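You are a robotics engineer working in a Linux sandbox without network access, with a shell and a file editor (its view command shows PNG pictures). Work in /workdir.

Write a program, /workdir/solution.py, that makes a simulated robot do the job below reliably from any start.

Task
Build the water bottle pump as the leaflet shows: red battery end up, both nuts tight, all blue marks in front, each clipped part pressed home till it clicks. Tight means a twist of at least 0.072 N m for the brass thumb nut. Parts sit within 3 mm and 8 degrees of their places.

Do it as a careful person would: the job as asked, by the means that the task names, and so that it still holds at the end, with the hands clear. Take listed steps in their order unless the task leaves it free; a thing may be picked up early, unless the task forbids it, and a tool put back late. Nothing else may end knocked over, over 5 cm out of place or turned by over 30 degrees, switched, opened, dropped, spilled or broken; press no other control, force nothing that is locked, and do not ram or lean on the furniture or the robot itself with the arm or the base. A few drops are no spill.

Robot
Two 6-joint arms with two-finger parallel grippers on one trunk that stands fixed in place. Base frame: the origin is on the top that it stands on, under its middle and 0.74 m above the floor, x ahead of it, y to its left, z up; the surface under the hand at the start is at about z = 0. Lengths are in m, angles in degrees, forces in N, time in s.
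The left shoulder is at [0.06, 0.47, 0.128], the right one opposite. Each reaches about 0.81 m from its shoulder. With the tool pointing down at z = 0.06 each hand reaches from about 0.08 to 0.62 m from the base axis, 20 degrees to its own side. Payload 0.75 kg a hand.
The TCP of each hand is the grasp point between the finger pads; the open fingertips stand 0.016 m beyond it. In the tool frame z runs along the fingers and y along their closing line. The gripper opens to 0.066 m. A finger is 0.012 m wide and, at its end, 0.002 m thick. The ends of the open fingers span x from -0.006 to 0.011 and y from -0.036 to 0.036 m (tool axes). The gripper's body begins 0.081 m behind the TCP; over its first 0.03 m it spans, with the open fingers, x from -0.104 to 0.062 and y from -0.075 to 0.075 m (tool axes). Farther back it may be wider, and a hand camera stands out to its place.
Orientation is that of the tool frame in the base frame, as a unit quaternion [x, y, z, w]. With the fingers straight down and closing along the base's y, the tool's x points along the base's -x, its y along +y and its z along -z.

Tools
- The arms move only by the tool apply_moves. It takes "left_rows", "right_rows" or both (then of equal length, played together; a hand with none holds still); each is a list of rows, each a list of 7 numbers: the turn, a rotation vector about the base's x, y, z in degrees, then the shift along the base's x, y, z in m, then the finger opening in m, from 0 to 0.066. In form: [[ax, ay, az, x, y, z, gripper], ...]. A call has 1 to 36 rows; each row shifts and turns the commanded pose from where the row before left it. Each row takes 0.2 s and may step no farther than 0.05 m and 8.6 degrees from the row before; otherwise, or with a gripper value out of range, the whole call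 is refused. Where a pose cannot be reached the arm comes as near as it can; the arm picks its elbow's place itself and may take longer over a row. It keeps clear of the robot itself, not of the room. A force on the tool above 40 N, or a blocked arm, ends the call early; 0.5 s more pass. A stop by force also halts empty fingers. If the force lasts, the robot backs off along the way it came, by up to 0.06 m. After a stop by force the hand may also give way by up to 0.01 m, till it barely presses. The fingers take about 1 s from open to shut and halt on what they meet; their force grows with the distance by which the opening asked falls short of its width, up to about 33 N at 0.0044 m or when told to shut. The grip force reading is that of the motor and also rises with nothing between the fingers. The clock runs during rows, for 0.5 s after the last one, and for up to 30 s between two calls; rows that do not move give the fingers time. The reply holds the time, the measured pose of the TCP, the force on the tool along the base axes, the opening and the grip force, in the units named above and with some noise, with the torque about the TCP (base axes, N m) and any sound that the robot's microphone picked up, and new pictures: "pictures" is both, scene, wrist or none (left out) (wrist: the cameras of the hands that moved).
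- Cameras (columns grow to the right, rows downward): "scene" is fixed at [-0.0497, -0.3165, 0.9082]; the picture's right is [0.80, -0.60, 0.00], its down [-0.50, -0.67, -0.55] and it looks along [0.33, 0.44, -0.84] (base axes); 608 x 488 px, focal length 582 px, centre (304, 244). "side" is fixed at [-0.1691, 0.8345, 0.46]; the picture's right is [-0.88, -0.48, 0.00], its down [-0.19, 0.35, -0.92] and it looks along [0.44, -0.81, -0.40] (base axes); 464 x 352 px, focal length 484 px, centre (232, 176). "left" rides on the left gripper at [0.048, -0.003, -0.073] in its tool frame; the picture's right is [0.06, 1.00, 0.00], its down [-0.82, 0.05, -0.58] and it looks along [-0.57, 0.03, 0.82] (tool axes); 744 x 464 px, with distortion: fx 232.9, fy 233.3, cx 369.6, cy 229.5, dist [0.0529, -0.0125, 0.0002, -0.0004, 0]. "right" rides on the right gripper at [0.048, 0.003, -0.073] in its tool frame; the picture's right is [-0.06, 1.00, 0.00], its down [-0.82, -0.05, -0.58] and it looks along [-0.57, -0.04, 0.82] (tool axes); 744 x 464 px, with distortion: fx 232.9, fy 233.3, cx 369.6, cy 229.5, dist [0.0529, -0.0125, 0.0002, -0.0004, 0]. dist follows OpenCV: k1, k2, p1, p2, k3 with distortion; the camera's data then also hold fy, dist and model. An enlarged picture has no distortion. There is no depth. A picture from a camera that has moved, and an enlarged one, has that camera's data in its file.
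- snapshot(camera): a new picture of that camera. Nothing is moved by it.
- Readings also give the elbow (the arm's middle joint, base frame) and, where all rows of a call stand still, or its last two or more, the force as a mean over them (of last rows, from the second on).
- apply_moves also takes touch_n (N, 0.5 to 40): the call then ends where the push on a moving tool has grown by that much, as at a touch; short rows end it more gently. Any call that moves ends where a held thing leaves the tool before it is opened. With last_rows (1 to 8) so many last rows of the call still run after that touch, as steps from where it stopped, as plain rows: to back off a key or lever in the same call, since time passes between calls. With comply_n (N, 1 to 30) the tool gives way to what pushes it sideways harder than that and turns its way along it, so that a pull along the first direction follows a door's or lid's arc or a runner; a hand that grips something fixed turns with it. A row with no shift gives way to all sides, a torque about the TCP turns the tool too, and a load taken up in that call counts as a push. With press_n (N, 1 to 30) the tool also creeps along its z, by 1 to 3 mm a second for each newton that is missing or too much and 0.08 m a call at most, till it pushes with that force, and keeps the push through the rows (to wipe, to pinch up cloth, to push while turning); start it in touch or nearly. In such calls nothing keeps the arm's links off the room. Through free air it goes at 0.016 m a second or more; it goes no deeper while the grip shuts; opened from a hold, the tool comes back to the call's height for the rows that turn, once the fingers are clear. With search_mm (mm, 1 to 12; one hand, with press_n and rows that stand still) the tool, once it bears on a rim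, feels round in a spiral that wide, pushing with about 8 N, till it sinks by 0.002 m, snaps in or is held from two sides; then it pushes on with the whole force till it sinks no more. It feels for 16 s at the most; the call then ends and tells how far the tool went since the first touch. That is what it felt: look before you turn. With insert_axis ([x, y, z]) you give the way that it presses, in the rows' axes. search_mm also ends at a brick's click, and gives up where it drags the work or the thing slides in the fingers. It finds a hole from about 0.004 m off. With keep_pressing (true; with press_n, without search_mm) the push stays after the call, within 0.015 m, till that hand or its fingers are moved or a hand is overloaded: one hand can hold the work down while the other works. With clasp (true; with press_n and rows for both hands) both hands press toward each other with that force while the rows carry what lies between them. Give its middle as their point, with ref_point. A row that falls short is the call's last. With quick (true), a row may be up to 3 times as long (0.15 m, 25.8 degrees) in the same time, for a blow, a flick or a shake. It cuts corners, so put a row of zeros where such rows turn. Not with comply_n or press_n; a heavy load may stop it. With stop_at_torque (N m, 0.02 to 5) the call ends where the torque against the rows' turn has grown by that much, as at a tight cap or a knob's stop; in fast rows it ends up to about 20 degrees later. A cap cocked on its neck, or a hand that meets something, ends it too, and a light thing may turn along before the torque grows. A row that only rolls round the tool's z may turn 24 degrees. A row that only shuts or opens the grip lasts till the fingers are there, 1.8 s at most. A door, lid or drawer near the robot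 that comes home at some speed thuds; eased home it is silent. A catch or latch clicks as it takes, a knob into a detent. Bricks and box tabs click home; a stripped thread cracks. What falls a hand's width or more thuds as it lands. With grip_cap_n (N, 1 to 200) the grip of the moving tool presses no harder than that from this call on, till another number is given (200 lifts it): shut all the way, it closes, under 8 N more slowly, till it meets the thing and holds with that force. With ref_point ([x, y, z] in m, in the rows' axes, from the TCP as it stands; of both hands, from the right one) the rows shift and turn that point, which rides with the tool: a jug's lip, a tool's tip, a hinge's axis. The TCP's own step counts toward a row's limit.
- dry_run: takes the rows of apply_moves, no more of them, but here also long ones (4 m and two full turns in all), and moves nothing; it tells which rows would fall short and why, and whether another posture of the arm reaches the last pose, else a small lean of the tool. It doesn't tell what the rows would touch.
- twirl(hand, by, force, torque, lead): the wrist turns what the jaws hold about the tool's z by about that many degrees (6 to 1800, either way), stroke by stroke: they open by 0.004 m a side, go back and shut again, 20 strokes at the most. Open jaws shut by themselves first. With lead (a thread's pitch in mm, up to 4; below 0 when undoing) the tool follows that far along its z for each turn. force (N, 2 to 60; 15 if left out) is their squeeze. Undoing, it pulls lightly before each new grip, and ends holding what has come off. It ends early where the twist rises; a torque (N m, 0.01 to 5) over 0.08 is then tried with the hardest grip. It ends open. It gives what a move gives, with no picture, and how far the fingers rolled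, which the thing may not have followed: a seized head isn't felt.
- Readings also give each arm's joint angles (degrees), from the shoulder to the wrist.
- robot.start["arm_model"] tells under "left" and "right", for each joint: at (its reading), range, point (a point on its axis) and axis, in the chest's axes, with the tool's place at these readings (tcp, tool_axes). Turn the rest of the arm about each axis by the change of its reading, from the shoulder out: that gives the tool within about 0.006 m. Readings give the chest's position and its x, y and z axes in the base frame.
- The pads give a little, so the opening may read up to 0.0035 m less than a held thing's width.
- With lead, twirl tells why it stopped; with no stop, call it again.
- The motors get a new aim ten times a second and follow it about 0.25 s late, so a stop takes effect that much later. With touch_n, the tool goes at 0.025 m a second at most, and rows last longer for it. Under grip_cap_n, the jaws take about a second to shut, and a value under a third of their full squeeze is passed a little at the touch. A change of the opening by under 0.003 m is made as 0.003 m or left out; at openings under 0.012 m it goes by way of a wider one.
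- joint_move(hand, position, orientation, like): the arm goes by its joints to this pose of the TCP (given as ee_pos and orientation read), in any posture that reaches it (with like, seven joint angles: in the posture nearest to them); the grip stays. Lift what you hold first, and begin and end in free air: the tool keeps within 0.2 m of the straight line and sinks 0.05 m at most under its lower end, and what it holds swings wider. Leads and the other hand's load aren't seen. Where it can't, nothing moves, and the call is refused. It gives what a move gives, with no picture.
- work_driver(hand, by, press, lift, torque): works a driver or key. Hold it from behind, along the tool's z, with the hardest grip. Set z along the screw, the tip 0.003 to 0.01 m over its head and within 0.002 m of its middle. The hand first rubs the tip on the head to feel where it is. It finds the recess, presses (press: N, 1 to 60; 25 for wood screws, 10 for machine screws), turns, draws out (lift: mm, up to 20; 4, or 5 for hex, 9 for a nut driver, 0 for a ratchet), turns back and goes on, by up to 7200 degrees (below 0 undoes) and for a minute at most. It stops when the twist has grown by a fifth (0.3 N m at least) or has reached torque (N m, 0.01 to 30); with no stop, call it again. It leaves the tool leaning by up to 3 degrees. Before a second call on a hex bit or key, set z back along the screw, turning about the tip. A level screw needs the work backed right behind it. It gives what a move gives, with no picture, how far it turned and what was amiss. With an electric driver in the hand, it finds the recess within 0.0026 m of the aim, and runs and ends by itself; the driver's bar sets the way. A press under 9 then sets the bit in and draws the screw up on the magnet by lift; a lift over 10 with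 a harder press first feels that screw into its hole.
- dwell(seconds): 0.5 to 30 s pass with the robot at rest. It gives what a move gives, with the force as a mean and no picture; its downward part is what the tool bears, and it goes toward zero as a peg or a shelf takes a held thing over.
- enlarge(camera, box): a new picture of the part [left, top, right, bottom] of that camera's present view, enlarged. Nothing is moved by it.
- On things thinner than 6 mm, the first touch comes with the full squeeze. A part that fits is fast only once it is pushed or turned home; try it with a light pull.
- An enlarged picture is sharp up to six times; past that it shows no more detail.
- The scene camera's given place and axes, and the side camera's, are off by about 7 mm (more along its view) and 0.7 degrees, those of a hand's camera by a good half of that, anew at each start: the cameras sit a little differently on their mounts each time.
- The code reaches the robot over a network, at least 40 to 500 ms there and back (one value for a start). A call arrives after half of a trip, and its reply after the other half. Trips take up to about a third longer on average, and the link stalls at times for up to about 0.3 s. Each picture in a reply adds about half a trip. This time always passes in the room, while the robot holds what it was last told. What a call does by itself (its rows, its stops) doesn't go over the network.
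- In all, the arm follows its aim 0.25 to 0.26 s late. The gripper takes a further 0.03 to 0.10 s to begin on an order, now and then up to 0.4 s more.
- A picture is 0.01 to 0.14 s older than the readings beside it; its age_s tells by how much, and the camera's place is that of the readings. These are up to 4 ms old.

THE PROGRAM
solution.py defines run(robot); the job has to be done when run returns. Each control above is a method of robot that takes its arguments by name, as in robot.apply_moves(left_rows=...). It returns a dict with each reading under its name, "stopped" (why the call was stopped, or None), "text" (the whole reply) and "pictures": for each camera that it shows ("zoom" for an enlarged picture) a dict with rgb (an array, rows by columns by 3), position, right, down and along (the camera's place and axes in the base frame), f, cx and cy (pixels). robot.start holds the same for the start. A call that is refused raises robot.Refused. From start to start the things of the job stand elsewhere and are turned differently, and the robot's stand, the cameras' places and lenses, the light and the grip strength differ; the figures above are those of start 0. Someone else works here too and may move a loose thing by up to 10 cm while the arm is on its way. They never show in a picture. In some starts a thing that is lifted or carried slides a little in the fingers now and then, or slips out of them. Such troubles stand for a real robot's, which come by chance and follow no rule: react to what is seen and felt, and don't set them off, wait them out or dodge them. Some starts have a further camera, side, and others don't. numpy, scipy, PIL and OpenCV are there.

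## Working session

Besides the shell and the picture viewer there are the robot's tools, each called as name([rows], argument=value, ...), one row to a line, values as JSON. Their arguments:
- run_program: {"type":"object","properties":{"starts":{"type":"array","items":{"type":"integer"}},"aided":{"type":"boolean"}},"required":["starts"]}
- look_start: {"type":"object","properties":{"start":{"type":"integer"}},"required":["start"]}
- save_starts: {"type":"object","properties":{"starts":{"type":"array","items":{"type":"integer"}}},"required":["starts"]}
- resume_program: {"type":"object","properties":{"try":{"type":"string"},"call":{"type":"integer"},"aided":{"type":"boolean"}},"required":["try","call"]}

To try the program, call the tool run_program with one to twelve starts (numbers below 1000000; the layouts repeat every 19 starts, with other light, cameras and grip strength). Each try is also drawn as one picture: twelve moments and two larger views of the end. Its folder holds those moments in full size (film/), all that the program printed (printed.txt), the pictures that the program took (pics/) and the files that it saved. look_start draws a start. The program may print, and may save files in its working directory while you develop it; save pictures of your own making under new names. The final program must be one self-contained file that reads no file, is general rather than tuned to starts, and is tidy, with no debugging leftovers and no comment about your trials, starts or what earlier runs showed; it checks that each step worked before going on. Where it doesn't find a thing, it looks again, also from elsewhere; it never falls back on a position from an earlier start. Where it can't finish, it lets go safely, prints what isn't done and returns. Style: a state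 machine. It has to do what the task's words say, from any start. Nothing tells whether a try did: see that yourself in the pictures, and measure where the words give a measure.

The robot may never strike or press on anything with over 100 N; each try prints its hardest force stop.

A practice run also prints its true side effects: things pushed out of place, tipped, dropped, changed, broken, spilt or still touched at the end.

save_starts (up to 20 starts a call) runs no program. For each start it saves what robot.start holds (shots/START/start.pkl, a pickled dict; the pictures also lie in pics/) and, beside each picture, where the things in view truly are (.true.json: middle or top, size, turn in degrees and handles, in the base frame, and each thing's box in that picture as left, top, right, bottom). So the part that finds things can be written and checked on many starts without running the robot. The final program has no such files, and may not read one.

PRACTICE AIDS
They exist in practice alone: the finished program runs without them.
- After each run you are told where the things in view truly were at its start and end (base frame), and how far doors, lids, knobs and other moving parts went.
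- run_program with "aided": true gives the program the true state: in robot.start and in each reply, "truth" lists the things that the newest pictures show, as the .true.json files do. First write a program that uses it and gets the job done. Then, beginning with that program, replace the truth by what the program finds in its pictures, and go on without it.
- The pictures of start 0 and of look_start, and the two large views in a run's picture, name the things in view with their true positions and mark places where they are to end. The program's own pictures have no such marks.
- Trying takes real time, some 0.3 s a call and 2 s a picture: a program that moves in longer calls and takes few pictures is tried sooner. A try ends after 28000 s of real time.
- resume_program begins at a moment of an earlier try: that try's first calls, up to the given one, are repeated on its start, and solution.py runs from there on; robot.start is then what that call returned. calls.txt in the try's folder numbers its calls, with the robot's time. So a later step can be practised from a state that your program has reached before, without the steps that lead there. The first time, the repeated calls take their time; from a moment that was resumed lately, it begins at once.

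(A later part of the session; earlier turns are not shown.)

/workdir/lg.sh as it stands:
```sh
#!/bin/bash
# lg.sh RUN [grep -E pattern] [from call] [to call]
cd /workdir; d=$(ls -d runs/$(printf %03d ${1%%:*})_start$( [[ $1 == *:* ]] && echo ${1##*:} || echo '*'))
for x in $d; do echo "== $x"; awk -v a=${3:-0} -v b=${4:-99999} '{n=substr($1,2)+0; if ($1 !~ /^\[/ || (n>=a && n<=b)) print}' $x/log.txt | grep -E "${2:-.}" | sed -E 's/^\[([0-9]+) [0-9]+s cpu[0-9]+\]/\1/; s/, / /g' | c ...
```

run_program(starts=[19,20,21,23,24,26,27,28,29,30])

```text
start 19: the program ran to its end; ended at 1864 s after 904 calls; force stops 0; side effects: none; picture: runs/026_start19/film.png
truly, at the start (base frame, m): red valve middle [0.343, 0.182, 0.017], turned -21.0 degrees; blue battery middle [0.297, 0.214, 0.042], turned 35.0 degrees; white spacer middle [0.31, 0.25, 0.043], turned -90.0 degrees; white spacer middle [0.31, 0.31, 0.043], turned -90.0 degrees; green circuit board middle [0.395, 0.25, 0.027], turned -90.0 degrees; blue lamp ring middle [0.327, -0.161, 0.013], turned -131.0 degrees; pump head middle [0.277, 0.409, 0.016], turned -47.0 degrees; pump motor middle [0.408, 0.338, 0.021], turned -145.0 degrees; brass thumb nut middle [0.24, -0.015, 0.014], turned -90.0 degrees; brass thumb nut middle [0.24, -0.07, 0.014], turned -90.0 degrees; black pump shell middle [0.437, -0.036, 0.038], turned 108.0 degrees; grey pump lid middle [0.312, -0.068, 0.022], turned -74.0 degrees; silver key middle [0.165, -0.171, 0.008], turned 10.0 degrees; steel spout middle [0.461, -0.191, 0.013], turned -1.0 degrees; pump base middle [0.345, 0.085, 0.067], turned -90.0 degrees; pump parts board middle [0.325, 0.085, 0.026], turned -90.0 degrees
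truly, at the end (base frame, m): red valve middle [0.345, 0.095, 0.057], turned -153.0 degrees; blue battery middle [0.345, 0.069, 0.082], turned -162.0 degrees; white spacer middle [0.345, 0.05, 0.082], turned -149.0 degrees; white spacer middle [0.346, 0.118, 0.082], turned -160.0 degrees; green circuit board middle [0.346, 0.084, 0.121], turned -91.0 degrees; blue lamp ring middle [0.344, 0.068, 0.153], turned -161.0 degrees; pump head middle [0.345, 0.096, 0.066], turned 127.0 degrees; pump motor middle [0.345, 0.096, 0.092], turned 61.0 degrees; brass thumb nut middle [0.345, 0.051, 0.123], turned 95.0 degrees; brass thumb nut middle [0.345, 0.119, 0.123], turned -82.0 degrees; black pump shell middle [0.345, 0.085, 0.09], turned -93.0 degrees; grey pump lid middle [0.345, 0.085, 0.145], turned -93.0 degrees; silver key middle [0.344, 0.069, 0.16], turned -143.0 degrees; steel spout middle [0.348, 0.143, 0.177], turned -92.0 degrees; tea towel middle [0.291, 0.532, 0.02], its own corners [[0.404, 0.457, 0.029], [0.404, 0.606, 0.005], [0.19, 0.606, 0.005], [0.182, 0.461, 0.024]], 25% lying open; white towel tub middle [0.293, 0.53, 0.025], turned -90.0 degrees

start 20: the program ran to its end; ended at 2203 s after 1036 calls; force stops 0; side effects: none; picture: runs/026_start20/film.png
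truly, at the start (base frame, m): red valve middle [0.258, 0.033, 0.017], turned 173.0 degrees; blue battery middle [0.3, 0.205, 0.042], turned 109.0 degrees; white spacer middle [0.31, 0.25, 0.043], turned -90.0 degrees; white spacer middle [0.31, 0.31, 0.043], turned -90.0 degrees; green circuit board middle [0.395, 0.25, 0.027], turned -90.0 degrees; blue lamp ring middle [0.354, -0.236, 0.009], turned 103.0 degrees; pump head middle [0.203, 0.235, 0.02], turned -34.0 degrees; pump motor middle [0.422, 0.345, 0.021], turned -33.0 degrees; brass thumb nut middle [0.269, -0.051, 0.014], turned 146.0 degrees; brass thumb nut middle [0.256, -0.093, 0.014], turned -54.0 degrees; black pump shell middle [0.453, 0.046, 0.038], turned 82.0 degrees; grey pump lid middle [0.32, -0.05, 0.022], turned -90.0 degrees; silver key middle [0.279, -0.147, 0.017], turned -37.0 degrees; steel spout middle [0.465, -0.122, 0.013], turned -98.0 degrees; pump base middle [0.345, 0.085, 0.067], turned -90.0 degrees; pump parts board middle [0.325, 0.085, 0.026], turned -90.0 degrees
truly, at the end (base frame, m): red valve middle [0.345, 0.096, 0.057], turned -81.0 degrees; blue battery middle [0.345, 0.07, 0.082], turned 73.0 degrees; white spacer middle [0.345, 0.119, 0.082], turned 32.0 degrees; white spacer middle [0.346, 0.051, 0.082], turned -157.0 degrees; green circuit board middle [0.346, 0.085, 0.121], turned -90.0 degrees; blue lamp ring middle [0.345, 0.069, 0.153], turned -103.0 degrees; pump head middle [0.345, 0.096, 0.066], turned 131.0 degrees; pump motor middle [0.345, 0.096, 0.092], turned 85.0 degrees; brass thumb nut middle [0.345, 0.051, 0.123], turned 142.0 degrees; brass thumb nut middle [0.345, 0.119, 0.123], turned -64.0 degrees; black pump shell middle [0.345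, 0.085, 0.09], turned -92.0 degrees; grey pump lid middle [0.345, 0.085, 0.145], turned -91.0 degrees; silver key middle [0.345, 0.069, 0.16], turned -86.0 degrees; steel spout middle [0.347, 0.144, 0.177], turned -91.0 degrees; tea towel middle [0.291, 0.532, 0.02], its own corners [[0.404, 0.457, 0.029], [0.404, 0.606, 0.005], [0.19, 0.606, 0.005], [0.182, 0.461, 0.024]], 25% lying open; white towel tub middle [0.293, 0.53, 0.025], turned -90.0 degrees

start 21: the program ran to its end; ended at 1644 s after 847 calls; force stops 0; side effects: none; picture: runs/026_start21/film.png
truly, at the start (base frame, m): red valve middle [0.284, 0.089, 0.017], turned -16.0 degrees; blue battery middle [0.296, 0.21, 0.042], turned -47.0 degrees; white spacer middle [0.31, 0.25, 0.043], turned -90.0 degrees; white spacer middle [0.31, 0.31, 0.043], turned -90.0 degrees; green circuit board middle [0.395, 0.25, 0.027], turned -90.0 degrees; blue lamp ring middle [0.352, -0.177, 0.013], turned 150.0 degrees; pump head middle [0.253, 0.183, 0.02], turned 93.0 degrees; pump motor middle [0.231, 0.431, 0.012], turned -140.0 degrees; brass thumb nut middle [0.24, -0.015, 0.014], turned -90.0 degrees; brass thumb nut middle [0.238, -0.114, 0.014], turned -102.0 degrees; black pump shell middle [0.447, -0.019, 0.038], turned -28.0 degrees; grey pump lid middle [0.32, -0.05, 0.022], turned -90.0 degrees; silver key middle [0.167, -0.127, 0.008], turned 61.0 degrees; steel spout middle [0.469, -0.115, 0.011], turned 142.0 degrees; pump base middle [0.345, 0.085, 0.067], turned -90.0 degrees; pump parts board middle [0.325, 0.085, 0.026], turned -90.0 degrees
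truly, at the end (base frame, m): red valve middle [0.345, 0.095, 0.057], turned 75.0 degrees; blue battery middle [0.345, 0.069, 0.082], turned 117.0 degrees; white spacer middle [0.345, 0.051, 0.082], turned -148.0 degrees; white spacer middle [0.346, 0.119, 0.082], turned -148.0 degrees; green circuit board middle [0.345, 0.085, 0.121], turned -90.0 degrees; blue lamp ring middle [0.345, 0.069, 0.153], turned -92.0 degrees; pump head middle [0.345, 0.096, 0.066], turned -118.0 degrees; pump motor middle [0.345, 0.096, 0.092], turned -137.0 degrees; brass thumb nut middle [0.345, 0.051, 0.123], turned -57.0 degrees; brass thumb nut middle [0.345, 0.119, 0.123], turned -14.0 degrees; black pump shell middle [0.345, 0.085, 0.09], turned -93.0 degrees; grey pump lid middle [0.345, 0.085, 0.145], turned -92.0 degrees; silver key middle [0.345, 0.069, 0.16], turned 162.0 degrees; steel spout middle [0.347, 0.144, 0.177], turned -92.0 degrees; tea towel middle [0.291, 0.532, 0.02], its own corners [[0.404, 0.457, 0.029], [0.404, 0.606, 0.005], [0.19, 0.606, 0.005], [0.182, 0.461, 0.024]], 25% lying open; white towel tub middle [0.293, 0.53, 0.025], turned -90.0 degrees

start 23: the program ran to its end; ended at 1270 s after 671 calls; force stops 0; side effects: none; picture: runs/026_start23/film.png
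truly, at the start (base frame, m): red valve middle [0.255, 0.166, 0.017], turned -104.0 degrees; blue battery middle [0.3, 0.105, 0.042], turned 1.0 degrees; white spacer middle [0.31, 0.2, 0.043], turned -90.0 degrees; white spacer middle [0.31, 0.26, 0.043], turned -90.0 degrees; green circuit board middle [0.395, 0.2, 0.027], turned -90.0 degrees; blue lamp ring middle [0.346, -0.314, 0.004], turned 107.0 degrees; pump head middle [0.256, 0.098, 0.02], turned -8.0 degrees; pump motor middle [0.236, 0.004, 0.021], turned 103.0 degrees; brass thumb nut middle [0.24, -0.065, 0.014], turned -90.0 degrees; brass thumb nut middle [0.243, -0.146, 0.014], turned 136.0 degrees; black pump shell middle [0.435, 0.079, 0.038], turned 84.0 degrees; grey pump lid middle [0.32, -0.1, 0.022], turned -90.0 degrees; silver key middle [0.289, -0.191, 0.017], turned -52.0 degrees; steel spout middle [0.464, -0.089, 0.014], turned -129.0 degrees; pump base middle [0.345, 0.035, 0.067], turned -90.0 degrees; pump parts board middle [0.325, 0.035, 0.026], turned -90.0 degrees
truly, at the end (base frame, m): red valve middle [0.349, 0.041, 0.065], turned -154.0 degrees; blue battery middle [0.344, 0.013, 0.087], turned -95.0 degrees; white spacer middle [0.353, 0.062, 0.093], turned -144.0 degrees; white spacer middle [0.341, -0.006, 0.086], turned 108.0 degrees; green circuit board middle [0.347, 0.025, 0.128], turned -100.0 degrees; blue lamp ring middle [0.346, -0.314, 0.004], turned 107.0 degrees; pump head middle [0.349, 0.041, 0.074], turned -104.0 degrees; pump motor middle [0.349, 0.038, 0.1], turned 70.0 degrees; brass thumb nut middle [0.342, -0.009, 0.128], turned -170.0 degrees; brass thumb nut middle [0.354, 0.058, 0.133], turned 6.0 degrees; black pump shell middle [0.435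, 0.079, 0.038], turned 84.0 degrees; grey pump lid middle [0.32, -0.1, 0.022], turned -90.0 degrees; silver key middle [0.289, -0.191, 0.017], turned -52.0 degrees; steel spout middle [0.464, -0.09, 0.014], turned -129.0 degrees; tea towel middle [0.291, 0.482, 0.02], its own corners [[0.404, 0.407, 0.029], [0.404, 0.556, 0.005], [0.19, 0.556, 0.005], [0.182, 0.411, 0.024]], 25% lying open; white towel tub middle [0.293, 0.48, 0.025], turned -90.0 degrees
Not finished (the nut was not where it was expected). Not fitted: nut, shell, lid, spout, ring, key

start 24: the program ran to its end; ended at 1826 s after 918 calls; force stops 0; side effects: none; picture: runs/026_start24/film.png
truly, at the start (base frame, m): red valve middle [0.363, 0.371, 0.017], turned -19.0 degrees; blue battery middle [0.292, 0.212, 0.042], turned -64.0 degrees; white spacer middle [0.31, 0.25, 0.043], turned -90.0 degrees; white spacer middle [0.31, 0.31, 0.043], turned -90.0 degrees; green circuit board middle [0.395, 0.25, 0.027], turned -90.0 degrees; blue lamp ring middle [0.284, -0.13, 0.013], turned 31.0 degrees; pump head middle [0.246, 0.022, 0.02], turned -10.0 degrees; pump motor middle [0.284, 0.126, 0.021], turned -13.0 degrees; brass thumb nut middle [0.248, -0.044, 0.014], turned 90.0 degrees; brass thumb nut middle [0.233, -0.11, 0.014], turned 2.0 degrees; black pump shell middle [0.404, -0.034, 0.038], turned 83.0 degrees; grey pump lid middle [0.32, -0.05, 0.022], turned -90.0 degrees; silver key middle [0.309, -0.234, 0.007], turned -78.0 degrees; steel spout middle [0.434, -0.143, 0.015], turned 120.0 degrees; pump base middle [0.345, 0.085, 0.067], turned -90.0 degrees; pump parts board middle [0.325, 0.085, 0.026], turned -90.0 degrees
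truly, at the end (base frame, m): red valve middle [0.345, 0.095, 0.057], turned -92.0 degrees; blue battery middle [0.345, 0.07, 0.082], turned -76.0 degrees; white spacer middle [0.346, 0.051, 0.082], turned -153.0 degrees; white spacer middle [0.345, 0.119, 0.082], turned 27.0 degrees; green circuit board middle [0.345, 0.086, 0.121], turned -90.0 degrees; blue lamp ring middle [0.345, 0.069, 0.153], turned -19.0 degrees; pump head middle [0.345, 0.096, 0.066], turned 18.0 degrees; pump motor middle [0.345, 0.096, 0.092], turned 85.0 degrees; black pump shell middle [0.345, 0.085, 0.09], turned -93.0 degrees; grey pump lid middle [0.345, 0.085, 0.145], turned -92.0 degrees; silver key middle [0.345, 0.069, 0.16], turned 84.0 degrees; steel spout middle [0.347, 0.144, 0.177], turned -91.0 degrees; tea towel middle [0.291, 0.532, 0.02], its own corners [[0.404, 0.457, 0.029], [0.404, 0.606, 0.005], [0.19, 0.606, 0.005], [0.182, 0.461, 0.024]], 25% lying open; white towel tub middle [0.293, 0.53, 0.025], turned -90.0 degrees; teal vegetable brush middle [0.287, 0.736, 0.012], turned -178.0 degrees; green staff t-shirt middle [0.588, 0.398, 0.048], its own corners (two of the hem, then the upper outer ends) [[0.682, 0.406, 0.008], [0.578, 0.379, 0.006], [0.668, 0.527, 0.016], [0.657, 0.338, 0.005]], the middle of its top edge [0.477, 0.43, 0.008], 12% lying open

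start 26: the program ran to its end; ended at 1620 s after 886 calls; force stops 0; side effects: none; picture: runs/026_start26/film.png
truly, at the start (base frame, m): red valve middle [0.404, 0.315, 0.017], turned 127.0 degrees; blue battery middle [0.29, 0.137, 0.042], turned -116.0 degrees; white spacer middle [0.31, 0.25, 0.043], turned -90.0 degrees; white spacer middle [0.31, 0.31, 0.043], turned -90.0 degrees; green circuit board middle [0.395, 0.25, 0.027], turned -90.0 degrees; blue lamp ring middle [0.323, -0.301, 0.004], turned 163.0 degrees; pump head middle [0.244, 0.074, 0.02], turned -178.0 degrees; pump motor middle [0.259, 0.244, 0.021], turned -21.0 degrees; brass thumb nut middle [0.24, -0.015, 0.014], turned -90.0 degrees; brass thumb nut middle [0.224, -0.076, 0.014], turned -135.0 degrees; black pump shell middle [0.456, 0.117, 0.038], turned -76.0 degrees; grey pump lid middle [0.32, -0.05, 0.022], turned -90.0 degrees; silver key middle [0.198, -0.15, 0.017], turned -23.0 degrees; steel spout middle [0.468, -0.162, 0.01], turned -102.0 degrees; pump base middle [0.345, 0.085, 0.067], turned -90.0 degrees; pump parts board middle [0.325, 0.085, 0.026], turned -90.0 degrees
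truly, at the end (base frame, m): red valve middle [0.346, 0.095, 0.057], turned 117.0 degrees; blue battery middle [0.345, 0.069, 0.082], turned -166.0 degrees; white spacer middle [0.345, 0.119, 0.082], turned -140.0 degrees; white spacer middle [0.346, 0.051, 0.082], turned -157.0 degrees; green circuit board middle [0.346, 0.085, 0.121], turned -90.0 degrees; blue lamp ring middle [0.346, 0.069, 0.153], turned 56.0 degrees; pump head middle [0.345, 0.096, 0.066], turned 92.0 degrees; pump motor middle [0.345, 0.096, 0.092], turned 92.0 degrees; brass thumb nut middle [0.345, 0.051, 0.123], turned -39.0 degrees; brass thumb nut middle [0.345, 0.119, 0.123], turned 60.0 degrees; black pump shell middle [0.345, 0.085, 0.09], turned -92.0 degrees; grey pump lid middle [0.345, 0.085, 0.145], turned -92.0 degrees; silver key middle [0.345, 0.069, 0.16], turned -73.0 degrees; steel spout middle [0.347, 0.144, 0.177], turned -92.0 degrees; tea towel middle [0.291, 0.532, 0.02], its own corners [[0.404, 0.457, 0.029], [0.404, 0.606, 0.005], [0.19, 0.606, 0.005], [0.182, 0.461, 0.024]], 25% lying open; white towel tub middle [0.293, 0.53, 0.025], turned -90.0 degrees

start 27: the program ran to its end; ended at 1150 s after 641 calls; force stops 0; side effects: wp base tipped; picture: runs/026_start27/film.png
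truly, at the start (base frame, m): red valve middle [0.338, 0.347, 0.017], turned 169.0 degrees; blue battery middle [0.31, 0.185, 0.042], turned -90.0 degrees; white spacer middle [0.31, 0.25, 0.043], turned -90.0 degrees; white spacer middle [0.31, 0.31, 0.043], turned -90.0 degrees; green circuit board middle [0.395, 0.25, 0.027], turned -90.0 degrees; blue lamp ring middle [0.329, -0.284, 0.004], turned -116.0 degrees; pump head middle [0.212, 0.357, 0.02], turned -80.0 degrees; pump motor middle [0.263, 0.163, 0.021], turned 134.0 degrees; brass thumb nut middle [0.24, -0.015, 0.014], turned -90.0 degrees; brass thumb nut middle [0.229, -0.092, 0.014], turned -170.0 degrees; black pump shell middle [0.442, 0.078, 0.038], turned 85.0 degrees; grey pump lid middle [0.32, -0.05, 0.022], turned -90.0 degrees; silver key middle [0.199, -0.136, 0.017], turned 47.0 degrees; steel spout middle [0.442, -0.095, 0.016], turned -150.0 degrees; tea towel middle [0.291, 0.532, 0.02], its own corners [[0.404, 0.457, 0.029], [0.404, 0.606, 0.005], [0.19, 0.606, 0.005], [0.182, 0.461, 0.024]], 25% lying open; white towel tub middle [0.293, 0.53, 0.025], turned -90.0 degrees
truly, at the end (base frame, m): red valve middle [0.257, 0.041, 0.035], turned -51.0 degrees; blue battery middle [0.221, 0.05, 0.028], turned 134.0 degrees; white spacer middle [0.247, 0.008, 0.031], turned -28.0 degrees; white spacer middle [0.211, 0.065, 0.031], turned 137.0 degrees; green circuit board middle [0.195, 0.016, 0.028], turned 123.0 degrees; blue lamp ring middle [0.329, -0.284, 0.004], turned -116.0 degrees; pump head middle [0.249, 0.036, 0.034], turned -52.0 degrees; pump motor middle [0.227, 0.022, 0.031], turned -64.0 degrees; brass thumb nut middle [0.213, -0.015, 0.027], turned -63.0 degrees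; brass thumb nut middle [0.231, -0.092, 0.014], turned -170.0 degrees; black pump shell middle [0.454, 0.075, 0.038], turned 82.0 degrees; grey pump lid middle [0.322, -0.05, 0.022], turned -90.0 degrees; silver key middle [0.201, -0.136, 0.017], turned 47.0 degrees; steel spout middle [0.444, -0.095, 0.015], turned -150.0 degrees; tea towel middle [0.291, 0.532, 0.02], its own corners [[0.404, 0.457, 0.029], [0.404, 0.606, 0.005], [0.19, 0.606, 0.005], [0.182, 0.461, 0.024]], 25% lying open; white towel tub middle [0.293, 0.53, 0.025], turned -90.0 degrees
Not finished (stopped in row 9 (left hand): the held thing left the tool; the commanded pose is now the measured one). Not fitted: nut, nut, shell, lid, spout, ring, key

start 28: the program ran to its end; ended at 1412 s after 704 calls; force stops 0; side effects: none; picture: runs/026_start28/film.png
truly, at the start (base frame, m): red valve middle [0.177, 0.25, 0.008], turned -149.0 degrees; blue battery middle [0.321, 0.109, 0.042], turned 141.0 degrees; white spacer middle [0.31, 0.2, 0.043], turned -90.0 degrees; white spacer middle [0.31, 0.26, 0.043], turned -90.0 degrees; green circuit board middle [0.395, 0.2, 0.027], turned -90.0 degrees; blue lamp ring middle [0.331, -0.219, 0.013], turned -88.0 degrees; pump head middle [0.261, 0.005, 0.02], turned 125.0 degrees; pump motor middle [0.364, 0.132, 0.021], turned 130.0 degrees; brass thumb nut middle [0.24, -0.065, 0.014], turned -90.0 degrees; brass thumb nut middle [0.25, -0.166, 0.014], turned -103.0 degrees; black pump shell middle [0.446, -0.096, 0.038], turned -176.0 degrees; grey pump lid middle [0.329, -0.1, 0.022], turned -94.0 degrees; silver key middle [0.315, -0.297, 0.008], turned 66.0 degrees; steel spout middle [0.481, -0.177, 0.011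], turned 131.0 degrees; pump base middle [0.345, 0.035, 0.067], turned -90.0 degrees; pump parts board middle [0.325, 0.035, 0.026], turned -90.0 degrees
truly, at the end (base frame, m): red valve middle [0.343, 0.04, 0.065], turned 164.0 degrees; blue battery middle [0.341, 0.009, 0.084], turned 96.0 degrees; white spacer middle [0.341, -0.009, 0.081], turned 123.0 degrees; white spacer middle [0.341, 0.058, 0.095], turned -149.0 degrees; green circuit board middle [0.339, 0.017, 0.126], turned -90.0 degrees; blue lamp ring middle [0.331, -0.219, 0.013], turned -88.0 degrees; pump head middle [0.343, 0.038, 0.074], turned 54.0 degrees; pump motor middle [0.341, 0.033, 0.099], turned 106.0 degrees; brass thumb nut middle [0.339, 0.049, 0.134], turned -36.0 degrees; brass thumb nut middle [0.339, -0.018, 0.123], turned 41.0 degrees; black pump shell middle [0.446, -0.096, 0.038], turned -176.0 degrees; grey pump lid middle [0.329, -0.1, 0.022], turned -94.0 degrees; silver key middle [0.315, -0.297, 0.008], turned 66.0 degrees; steel spout middle [0.481, -0.177, 0.011], turned 131.0 degrees; tea towel middle [0.291, 0.482, 0.02], its own corners [[0.404, 0.407, 0.029], [0.404, 0.556, 0.005], [0.19, 0.556, 0.005], [0.182, 0.411, 0.024]], 25% lying open; white towel tub middle [0.293, 0.48, 0.025], turned -90.0 degrees
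Not finished (the pump is not where it should be). Not fitted: nut, shell, lid, spout, ring, key

start 29: the program ran to its end; ended at 1707 s after 854 calls; force stops 0; side effects: none; picture: runs/026_start29/film.png
truly, at the start (base frame, m): red valve middle [0.343, 0.157, 0.017], turned 37.0 degrees; blue battery middle [0.31, 0.185, 0.042], turned -90.0 degrees; white spacer middle [0.31, 0.25, 0.043], turned -90.0 degrees; white spacer middle [0.31, 0.31, 0.043], turned -90.0 degrees; green circuit board middle [0.395, 0.25, 0.027], turned -90.0 degrees; blue lamp ring middle [0.102, -0.135, 0.004], turned 158.0 degrees; pump head middle [0.302, 0.38, 0.02], turned 173.0 degrees; pump motor middle [0.257, 0.386, 0.021], turned 13.0 degrees; brass thumb nut middle [0.258, 0.003, 0.014], turned -179.0 degrees; brass thumb nut middle [0.239, -0.124, 0.014], turned -177.0 degrees; black pump shell middle [0.42, -0.071, 0.038], turned 25.0 degrees; grey pump lid middle [0.32, -0.05, 0.022], turned -90.0 degrees; silver key middle [0.277, -0.15, 0.017], turned 124.0 degrees; steel spout middle [0.382, -0.186, 0.016], turned 142.0 degrees; pump base middle [0.345, 0.085, 0.067], turned -90.0 degrees; pump parts board middle [0.325, 0.085, 0.026], turned -90.0 degrees
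truly, at the end (base frame, m): red valve middle [0.346, 0.095, 0.057], turned -9.0 degrees; blue battery middle [0.345, 0.069, 0.082], turned 41.0 degrees; white spacer middle [0.344, 0.119, 0.082], turned 39.0 degrees; white spacer middle [0.345, 0.051, 0.082], turned -153.0 degrees; green circuit board middle [0.344, 0.084, 0.121], turned -90.0 degrees; blue lamp ring middle [0.345, 0.069, 0.153], turned -142.0 degrees; pump head middle [0.345, 0.096, 0.066], turned -82.0 degrees; pump motor middle [0.345, 0.096, 0.092], turned 94.0 degrees; brass thumb nut middle [0.345, 0.119, 0.123], turned -171.0 degrees; black pump shell middle [0.345, 0.085, 0.09], turned -91.0 degrees; grey pump lid middle [0.345, 0.085, 0.145], turned -90.0 degrees; silver key middle [0.345, 0.069, 0.16], turned 13.0 degrees; steel spout middle [0.345, 0.144, 0.177], turned -90.0 degrees; tea towel middle [0.291, 0.532, 0.02], its own corners [[0.404, 0.457, 0.029], [0.404, 0.606, 0.005], [0.19, 0.606, 0.005], [0.182, 0.461, 0.024]], 25% lying open; white towel tub middle [0.293, 0.53, 0.025], turned -90.0 degrees; teal vegetable brush middle [0.287, 0.736, 0.012], turned -178.0 degrees

start 30: the program ran to its end; ended at 427 s after 214 calls; force stops 0; side effects: none; picture: runs/026_start30/film.png
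truly, at the start (base frame, m): red valve middle [0.272, 0.296, 0.017], turned 65.0 degrees; blue battery middle [0.31, 0.185, 0.042], turned -90.0 degrees; white spacer middle [0.31, 0.25, 0.043], turned -90.0 degrees; white spacer middle [0.31, 0.31, 0.043], turned -90.0 degrees; green circuit board middle [0.395, 0.25, 0.027], turned -90.0 degrees; blue lamp ring middle [0.28, -0.158, 0.013], turned -55.0 degrees; pump head middle [0.481, 0.248, 0.013], turned 90.0 degrees; pump motor middle [0.407, 0.359, 0.021], turned -65.0 degrees; brass thumb nut middle [0.24, -0.015, 0.014], turned -90.0 degrees; brass thumb nut middle [0.225, -0.123, 0.014], turned 25.0 degrees; black pump shell middle [0.458, 0.132, 0.038], turned -118.0 degrees; grey pump lid middle [0.124, -0.117, 0.013], turned 133.0 degrees; silver key middle [0.306, -0.243, 0.008], turned 65.0 degrees; steel spout middle [0.428, -0.186, 0.015], turned 40.0 degrees; pump base middle [0.345, 0.085, 0.067], turned -90.0 degrees; pump parts board middle [0.325, 0.085, 0.026], turned -90.0 degrees
truly, at the end (base frame, m): red valve middle [0.346, 0.095, 0.057], turned 140.0 degrees; blue battery middle [0.345, 0.069, 0.082], turned -136.0 degrees; white spacer middle [0.31, 0.25, 0.043], turned -90.0 degrees; white spacer middle [0.31, 0.31, 0.043], turned -90.0 degrees; green circuit board middle [0.395, 0.25, 0.027], turned -90.0 degrees; blue lamp ring middle [0.28, -0.158, 0.013], turned -55.0 degrees; pump head middle [0.481, 0.248, 0.013], turned 90.0 degrees; pump motor middle [0.407, 0.359, 0.021], turned -65.0 degrees; brass thumb nut middle [0.24, -0.015, 0.014], turned -90.0 degrees; brass thumb nut middle [0.225, -0.123, 0.014], turned 25.0 degrees; black pump shell middle [0.458, 0.132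, 0.038], turned -119.0 degrees; grey pump lid middle [0.124, -0.117, 0.013], turned 133.0 degrees; silver key middle [0.306, -0.243, 0.008], turned 65.0 degrees; steel spout middle [0.428, -0.186, 0.015], turned 40.0 degrees; tea towel middle [0.291, 0.532, 0.02], its own corners [[0.404, 0.457, 0.029], [0.404, 0.606, 0.005], [0.19, 0.606, 0.005], [0.182, 0.461, 0.024]], 25% lying open; white towel tub middle [0.293, 0.53, 0.025], turned -90.0 degrees
Not finished (there is no way to bring the head to its seat). Not fitted: head, motor, spacer, spacer, circuit, nut, nut, shell, lid, spout, ring, key
```

```bash
cd /workdir; cp -r src src_ctx7b; python3 sm.py 26
```

```text
== 19 (L0) calls 903 snaps 6 at None: 199 sunk head #1 -0.383 
== 20 (L1) calls 1035 snaps 6 at None: 418 sunk spacer #4 -0.091; 616 sunk nut #3 3.998; 662 shove shell; 679 shove shell 
== 21 (L2) calls 846 snaps 6 at None:  
== 23 (L4) calls 670 snaps 2 at nut: 591 [nut] nut does not get tight; 598 RESULT nut 0.215; 607 [nut] nut was not where it was expected; 619 [nut] nut was not where it was expected; 631 [nut] nut was not where it was expected; 643 [nut] nut was not where it was expected; 656 [nut] nut was not where it was expected; 668 [nut] nut was not where it was expected; 670 giving_up 
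== 24 (L5) calls 917 snaps 6 at None: 827 [ring] left hand has met something 
== 26 (L7) calls 885 snaps 6 at None: 509 sunk nut #1 4.625; 561 shove shell; 719 [spout] right hand has met something 
== 27 (L8) calls 640 snaps 2 at nut: 220 [motor] motor was not where it was expected; 400 sunk spacer #1 -0.298; 542 [nut] nut does not get tight; 572 gauge nut 0.306; 572 [nut] pump is not where it should be; 584 [nut] pump is not where it should be; 596 [nut] pump is not where it should be; 610 [nut] pump is not where it should be; 621 [nut] pump is not where it should be; 632 [nut] pump is not where it should be; 635 giving_up; 637 [nut]  9 (left hand): held thing left tool; 639 giving_up 
== 28 (L9) calls 703 snaps 2 at nut: 84 [valve] valve was not where it was expected; 531 heard thud; 537 [nut] nut does not get tight; 543 RESULT nut 0.0; 551 [nut] nut was not where it was expected; 618 sunk nut #1 3.945; 676 [nut] nut does not get tight; 683 [nut] pump is not where it should be; 689 [nut] pump is not where it should be; 695 [nut] pump is not where it should be; 701 [nut] pump is not where it should be; 703 giving_up 
== 29 (L10) calls 853 snaps 6 at None: 555 shove shell 
== 30 (L11) calls 213 snaps 0 at head: 167 [head] there is no way to bring head to its seat; 174 [head] there is no way to bring head to its seat; 180 [head] there is no way to bring head to its seat; 186 [head] there is no way to bring head to its seat; 193 [head] there is no way to bring head to its seat; 199 [head] there is no way to bring head to its seat; 205 [head] there is no way to bring head to its seat; 211 [head] there is no way to bring head to its seat; 213 giving_up 
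```

```bash
cd /workdir && W=135; export W; ./lg.sh 26:23 . 555 599 | grep -vE "approach|dwell|joints allow"; ./lg.sh 26:27 . 510 550 | grep -vE "approach|dwell|joints allow"; ./lg.sh 26:28 . 505 544 | grep -vE "approach|dwell|joints allow"
```

```text
== runs/026_start23
555 STATE checking nut 
561 pump 0.709 710 [-0.07 -0.06 -0.23 -0.1 0.04 -0.29] [0.0 0.0 -1.51 0.05 0.01 0.0]
561 RESULT nut 0.616 [0.0 -0.26 -0.0 -0.37 0.19 4.3]
561 STATE screwing nut 
567   centre [1.79 -1.66 -0.75] 0.308
568   centre [2.5 -0.72 -3.59] 0.905
569   centre [2.24 -1.13 -3.57] 0.686
571   stroke 334.72 [0.87 0.04 -0.64] [1.5 2.2 1.4] [-0.16 0.08 0.09] 13.5 
572   centre [1.37 0.93 -3.77] 0.542
573   centre [-0.31 -0.71 -3.16] 0.364
574   centre [-0.66 -0.98 -2.24] 0.242
576   stroke 335.313 [-0.02 0.81 0.26] [3.2 6.1 1.1] [0.08 -0.04 0.02] 12.5 
577   centre [-0.69 0.59 -3.47] 0.304
578   centre [-0.26 1.05 -1.27] 0.433
579   stroke 335.371 [0.85 1.64 0.55] [-0.2 -1.0 0.5] [0.0 0.01 0.07] 13.5 
580   centre [1.09 2.94 -3.36] 0.429
581   centre [-0.01 1.75 -3.43] 0.131
582   centre [-0.91 0.3 -2.91] 0.449
584   stroke 335.697 [-3.33 1.41 8.66] [0.3 0.8 -0.2] [0.08 -0.06 0.05] 12.5 
585   centre [-1.79 0.71 2.94] 0.235
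586   centre [-1.23 1.66 2.93] 0.42
587   centre [-1.24 1.69 2.93] 0.43
589    > apply_moves {'stop_at_torque': 0.1} stopped in row 16 (right hand): the held thing left the tool; the commanded pose is now th
589   stroke 300.334 [-3.95 1.19 5.29] [3.2 6.1 1.9] [0.0 0.06 0.0] 0.0 
591 TROUBLE the nut does not get tight
591 STATE recovering nut 
593 STATE checking nut 
594    > joint_move {'hand': 'right'} None []
598 pump 0.331 585 [0.06 0.02 0.33 -0.54 1.93 0.02] [0.0 0.0 -1.73 -0.04 0.05 -0.29]
598 RESULT nut 0.215 [2.91 -1.7 0.01 1.7 4.84 0.23]
598 STATE locating nut 
== runs/026_start27
510   tighten -53.081 0.08 0.09 13.4
511   tighten -49.046 0.05 0.09 13.4
512   tighten -45.809 0.08 0.09 13.4
513   tighten -42.424 0.07 0.09 13.4
514   tighten -38.884 0.06 0.09 13.4
515   tighten -35.606 0.07 0.09 13.4
516   tighten -31.676 0.05 0.09 13.4
517   tighten -28.44 0.05 0.09 13.4
518   tighten -24.785 0.07 0.09 13.4
519   tighten -21.441 0.1 0.09 13.4
520   tighten -17.957 0.03 0.09 13.4
521   tighten -14.708 0.08 0.09 13.4
522   tighten -10.694 0.08 0.09 13.4
523   tighten -7.722 0.05 0.09 13.4
524   tighten -3.698 0.09 0.09 13.4
525   tighten -0.537 0.05 0.09 13.4
526   tighten 2.648 0.06 0.09 13.4
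527   tighten 6.52 0.08 0.09 13.4
528   tighten 9.654 0.1 0.09 13.4
529   tighten 13.231 0.07 0.09 13.4
530   tighten 16.827 0.03 0.09 13.4
530   stroke 82.749 [1.22 -0.7 1.95] [-1.7 0.5 1.3] [-0.16 0.1 0.03] 13.4 
531   centre [1.68 -2.54 -0.09] 0.83
532   centre [1.89 -2.64 -0.09] 0.827
533   centre [-0.58 0.58 -1.75] 0.397
535   stroke 334.634 [0.36 0.67 -0.51] [4.2 -4.7 2.3] [0.08 0.01 0.11] 13.4 
536   centre [-19.16 -7.71 0.01] 1.778
537   centre [-19.39 -8.99 -0.99] 1.606
538   centre [-19.09 -9.29 -0.89] 1.606
540   stroke 334.717 [7.44 0.98 3.27] [0.8 -0.5 -0.2] [-0.01 -0.02 0.03] 0.0 
542 TROUBLE the nut does not get tight
542 STATE recovering nut 
544 STATE checking nut 
545    > joint_move {'hand': 'left'} None []
550 pump 0.269 602 [-0.04 -0.01 0.8 -0.45 -4.18 0.0] [0.0 0.0 -0.48 0.05 -0.47 -1.02]
550 RESULT nut 0.456 [5.09 -2.32 0.0 -2.42 -5.55 5.78]
550 STATE locating nut 
== runs/026_start28
510   sink 4.0 [-0.05 -0.07 7.23] [6.2 10.7 2.7] 
511   sink 6.745 [-0.07 -0.76 4.19] [5.2 8.4 4.2] 
512   sink 4.189 [-0.1 -0.9 4.15] [4.8 6.7 7.3] 
513   sink 6.5 [0.1 -0.57 4.0] [2.9 5.8 10.1] 
513 sunk nut 0 3.996
513 STATE releasing nut 
515 STATE checking nut 
520 pump 0.679 575 [-0.06 0.05 0.12 -0.11 0.48 0.34] [0.0 0.0 -1.69 0.18 -1.08 -0.24]
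520 RESULT nut 0.623 [-1.28 -0.06 -0.0 0.45 -1.05 4.07]
520 STATE screwing nut 
526   centre [2.71 -2.2 -0.82] 1.237
527   centre [2.76 -0.31 -4.15] 1.583
528   centre [2.79 -0.3 -4.16] 1.697
530   stroke 334.502 [1.74 0.46 2.15] [0.2 0.0 2.4] [0.0 0.04 0.12] 13.2 
531   centre [1.9 0.25 -4.31] 1.354
532   centre [0.57 -1.7 -3.38] 1.044
533   centre [-0.35 -1.64 -2.96] 0.935
535   stroke 335.021 [-0.82 -1.52 2.01] [2.6 4.3 1.0] [-0.06 -0.02 0.1] 2.4 thud
537 TROUBLE the nut does not get tight
537 STATE recovering nut 
539 STATE checking nut 
543 pump 0.685 614 [-0.0 0.04 -0.08 -0.13 0.1 -0.27] [0.0 0.0 -1.56 0.07 -0.61 0.34]
543 RESULT nut 0.0 [-4.31 3.33 -0.0 3.14 2.12 4.55]
543 STATE locating nut 
```

```bash
cd /workdir && wc -l src/*.py && cat src/j_fit.py
```

```text
   153 src/a_geom.py
   219 src/b_shapes.py
    47 src/c_parts.py
   118 src/c_tkinds.py
   284 src/d_vision.py
   285 src/e_arm.py
   195 src/f_cell.py
   281 src/g_find.py
   225 src/h_plan.py
   132 src/i_handle.py
   169 src/j_fit.py
   165 src/k_job.py
  2273 total


# ---------------------------------------------------------------------------
# Fitting: putting a part into its seat, clipping it in or screwing it down
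# ---------------------------------------------------------------------------

PROBES = [np.zeros(3)] * 2 + [rot(EZ * 2.4 * k) @ EX * (1 + 0.1 * k) * MM for k in range(7)]
THREAD, STROKE = 4.2 * MM, 336 * DEG
TIGHT, SEATING_TORQUE, IDLE_TORQUE = 0.072, 0.1, 0.1
SPOUT_YAWS = [way * 5 * k ** 1.3 for k in range(9) for way in (1, -1)][1:]
GRIP_PUSHES, FIRM_PUSHES = (6, 11, 16), (8, 14, 20, 25, 30, 34)


class Fitter(Handler):
    def seat(self, part):
        return self.base.T @ part.seat

    def pump_views(self, arm, body, steep=False):
        """Views of the pump together with a body on or over it."""
        low, high = apply(self.base.T, BASE.low[2] * EZ), apply(body.T, [*body.shape.middle[:2], body.shape.high[2]])
        return self.close_ups(arm, body, (low + high) / 2, np.hypot(norm(high - low) / 2, 0.05), steep)

    def measure_pump(self, views, part, screens):
        """Find where the base has got to in its nest, by itself and by the parts that are clipped to it."""
        fitted = [other for other in self.parts if other.fitted]
        firm = [self.base, *(other for other in fitted if other.kind.pushes and other.name != "spout")]
        level = self.base.T @ shift(z=part.seat[2, 3] + (self.frame - self.base.T)[2, 3])
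        fit = fit_bodies(views, firm, level, spread_of([0.1, 0.1, 1], [1, 1, 0.15]), 3 * MM,
                         [body for body in screens if body not in firm])
        trace("pump", fit.score, fit.count, twist_between(level, fit.T) / UNITS, twist_between(self.frame, self.base.T) / UNITS)
        if fit.score < 0.25:
            raise Trouble("the pump is not where it should be")
        self.base.T = pose(rot(EZ * rotvec(fit.T)[2]), fit.T[:3, 3]) @ shift(z=-part.seat[2, 3])
        for other in fitted:
            other.T = self.seat(other)
        keep(views, "pump", part.name, self.base.T)

    def gauge(self, arm):
        """Measure the pump and the part that an arm holds over it, with the help of the other hand's camera."""
        views = self.pump_views(self.other(arm), arm.load)
        self.measure_hold(arm, views)
        self.measure_pump(views, arm.part, [arm.load, *self.screens(self.other(arm), [])])

    def line_up(self, arm, seat, height):
        """Bring the held part exactly over a pose, a little above the height where it would first touch."""
        goal, point = seat @ inv(arm.hold), arm.hold[:3, 3]
        if arm.joints(np.array([goal, shift(z=(height + 9) * MM) @ goal]))[1].min() < 0:
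            raise Trouble(f"the {arm.part.name} is held so that its seat is out of reach")
        for _ in range(4):
            arm.approach(goal, -EZ, height + np.array([9, 6, 3]), point)
            if norm((arm.load.T - seat)[:2, 3]) < 0.8 * MM:
                break

    def insert(self, touch):
        """Put the held part into its seat; where it catches, lift it and try again a little aside."""
        arm, part = touch.arm, touch.arm.part
        entry, spin = part.kind.entry, inv(self.seat(part)) @ touch.T
        bottom = 3 * MM + THREAD * (part.name == "nut") * 0.85
        self.close_in(arm, touch.tool, -EZ, (entry + 18) * MM, (entry + 12) * MM)
        height = entry * MM
        for attempt, probe in enumerate(PROBES):
            if attempt in (0, 2, 6) and height > (entry - 4) * MM:
                if attempt:
                    arm.slide(0.012 * EZ, free=False)
                self.gauge(arm)
            seat = shift(*probe) @ self.seat(part) @ spin
            self.line_up(arm, seat, min(height / MM, entry))
            arm.heard = ""
            height = self.sink(arm, arm.hold[:3, 3], seat[:3, 3])
            trace("sunk", part.name, attempt, height / MM)
            fingers_land = height < (entry - 1.5) * MM and self.obstacles([part]).hand_gap(arm.T, arm.width) < 0.3 * MM
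            if height < bottom + 1.5 * MM * fingers_land or arm.clicked:
                return
        self.back_off(arm, EZ, (entry + 15) * MM - height)
        raise Trouble(f"the {part.name} does not go into its seat")

    def press(self, arm, T, forces):
        """Push harder and harder till a clip is heard."""
        for force in forces:
            if not arm.clicked:
                arm.bear_down(T, force)
                trace("  press", force, (apply(arm.T, FINGERTIP) - apply(T, FINGERTIP)) / MM, arm.force, arm.heard)
        arm.relax()

    def reach_for(self, part, choices, margin, height):
        """Bring the better placed hand to a height over a seated part, as in one of some grasps; tell arm and pose."""
        spins = SPINS if part.kind.round else SPINS[:1]
        tools = np.array([self.seat(part) @ spin @ grasp.T for spin in spins for grasp in choices])
        obstacles, opening = self.obstacles([part]), choices[0].width + 2 * margin
        crowding = [np.exp(-obstacles.hand_gap(T, opening, 3 * MM) / MM) for T in tools]
        costs = {arm: posture_costs(arm, tools) + 5 * tilts(tools) ** 2 + crowding for arm in self.arms}
        arm = min(self.arms, key=lambda arm: costs[arm].min())
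        tool, arm.opening, arm.heard = tools[costs[arm].argmin()], opening, ""
        self.close_in(arm, tool, -EZ, 0.028, 0.02)
        arm.approach(tool, -EZ, np.linspace(14, height / MM, 3))
        return arm, tool

    def push_home(self, part):
        """Press a part into its clip with the fingertips; tell whether it clicked."""
        arm, tool = self.reach_for(part, part.kind.pushes, 0, 5 * MM)
        self.sink(arm, FINGERTIP, apply(tool, FINGERTIP))
        self.press(arm, tool, FIRM_PUSHES)
        self.back_off(arm, EZ, 0.02)
        return arm.clicked

    def square_up(self, part):
        """Take hold of the spout, which swivels in its seat till it is clipped in, and turn its arm the right way."""
        askew = twist_between(self.seat(part), part.T)[2]
        choices = [replace(grasp, T=turn(EZ, askew / DEG) @ grasp.T) for grasp in part.kind.pushes]
        arm, _ = self.reach_for(part, choices, 7 * MM, 0)
        arm.grip(0)
        arm.roll_to(arm.aim[5] + askew, rows=4)
        arm.part, arm.grasp, arm.hold = part, choices[0], inv(arm.T) @ self.seat(part)

    def screw_down(self, part):
        """Turn a nut stroke by stroke till it stops the wrist, and then tighten it; tell whether it is tight."""
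        arm, tool = self.reach_for(part, part.kind.grasps[:1], 3.5 * MM, 2 * MM)
        opening, point, idle, seated, tight = arm.opening, FINGERTIP * EZ, [], False, False
        for _ in range(14):
            arm.roll_to(min(arm.q[5], 0) if seated else -STROKE / 2)
            for _ in range(3):
                miss = apply(tool, point) + 2 * MM * EZ - apply(arm.T, point)
                trace("  centre", -miss / MM, tilts(arm.T) * 45)
                if norm(miss * [1, 1, 0.8]) < 1.5 * MM:
                    break
                arm.slide(0.7 * miss, point=point)
            start = arm.q[5]
            arm.grip(0, wait=seated)
            try:
                if seated:
                    seated, tight = False, self.tighten(arm, np.median(idle or [IDLE_TORQUE]))
                else:
                    arm.roll_to(STROKE / 2, stop_at_torque=SEATING_TORQUE)
                    idle.append(arm.torque[2])
            except Stopped:
                seated = True
            trace("  stroke", (arm.q[5] - start) / DEG, (apply(arm.T, point) - apply(tool, point)) / MM, arm.force, arm.torque, arm.width / MM, arm.heard)
            gripped = arm.width > 9 * MM
            arm.grip(opening, wait=tight or not gripped)
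            if tight or not gripped:
                break
        self.back_off(arm, EZ, 0.025)
        return tight and gripped

    def tighten(self, arm, idle):
        """Roll on in small steps till the twist is well over what is asked; a stop on torque would spring back and undo it."""
        for _ in range(24):
            arm.roll_to(arm.aim[5] + 3.5 * DEG)
            trace("  tighten", arm.q[5] / DEG, arm.torque[2], idle, arm.width / MM)
            if arm.torque[2] - idle > 1.8 * TIGHT:
                return True
        return False

    def examine(self, part):
        """Look how a part sits in the pump; tell whether it is in its seat, but for what fastening it will make up."""
        arm, body = self.arms[1], Body(part.shape, self.seat(part))
        views, screens = self.pump_views(arm, body, steep=part.name == "spout"), self.screens(arm, [part])
        self.measure_pump(views, part, [body, *screens])
        start = shift(z=THREAD * (part.name == "nut")) @ self.seat(part)
        fits = {yaw: fit_part(views, part.shape, start @ turn(EZ, yaw), spread_of(3, [1.5, 1.5, 3]), 5 * MM, screens, guesses=4)
                for yaw in (SPOUT_YAWS if part.name == "spout" else (0,))}
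        fit = fits[max(fits, key=lambda yaw: fits[yaw].score * fits[yaw].count ** 0.7 * (300 - abs(yaw)))]
        offset = twist_between(self.seat(part), fit.T)
        trace("RESULT", part.name, fit.score, offset / UNITS)
        keep(views, "result", part.name, fit.T)
        if fit.score < 0.2:
            return False
        part.T = fit.T
        return norm(offset[3:5]) < 3 * MM and offset[5] < (8 if part.name == "nut" or part.kind.pushes else 2.5) * MM
```

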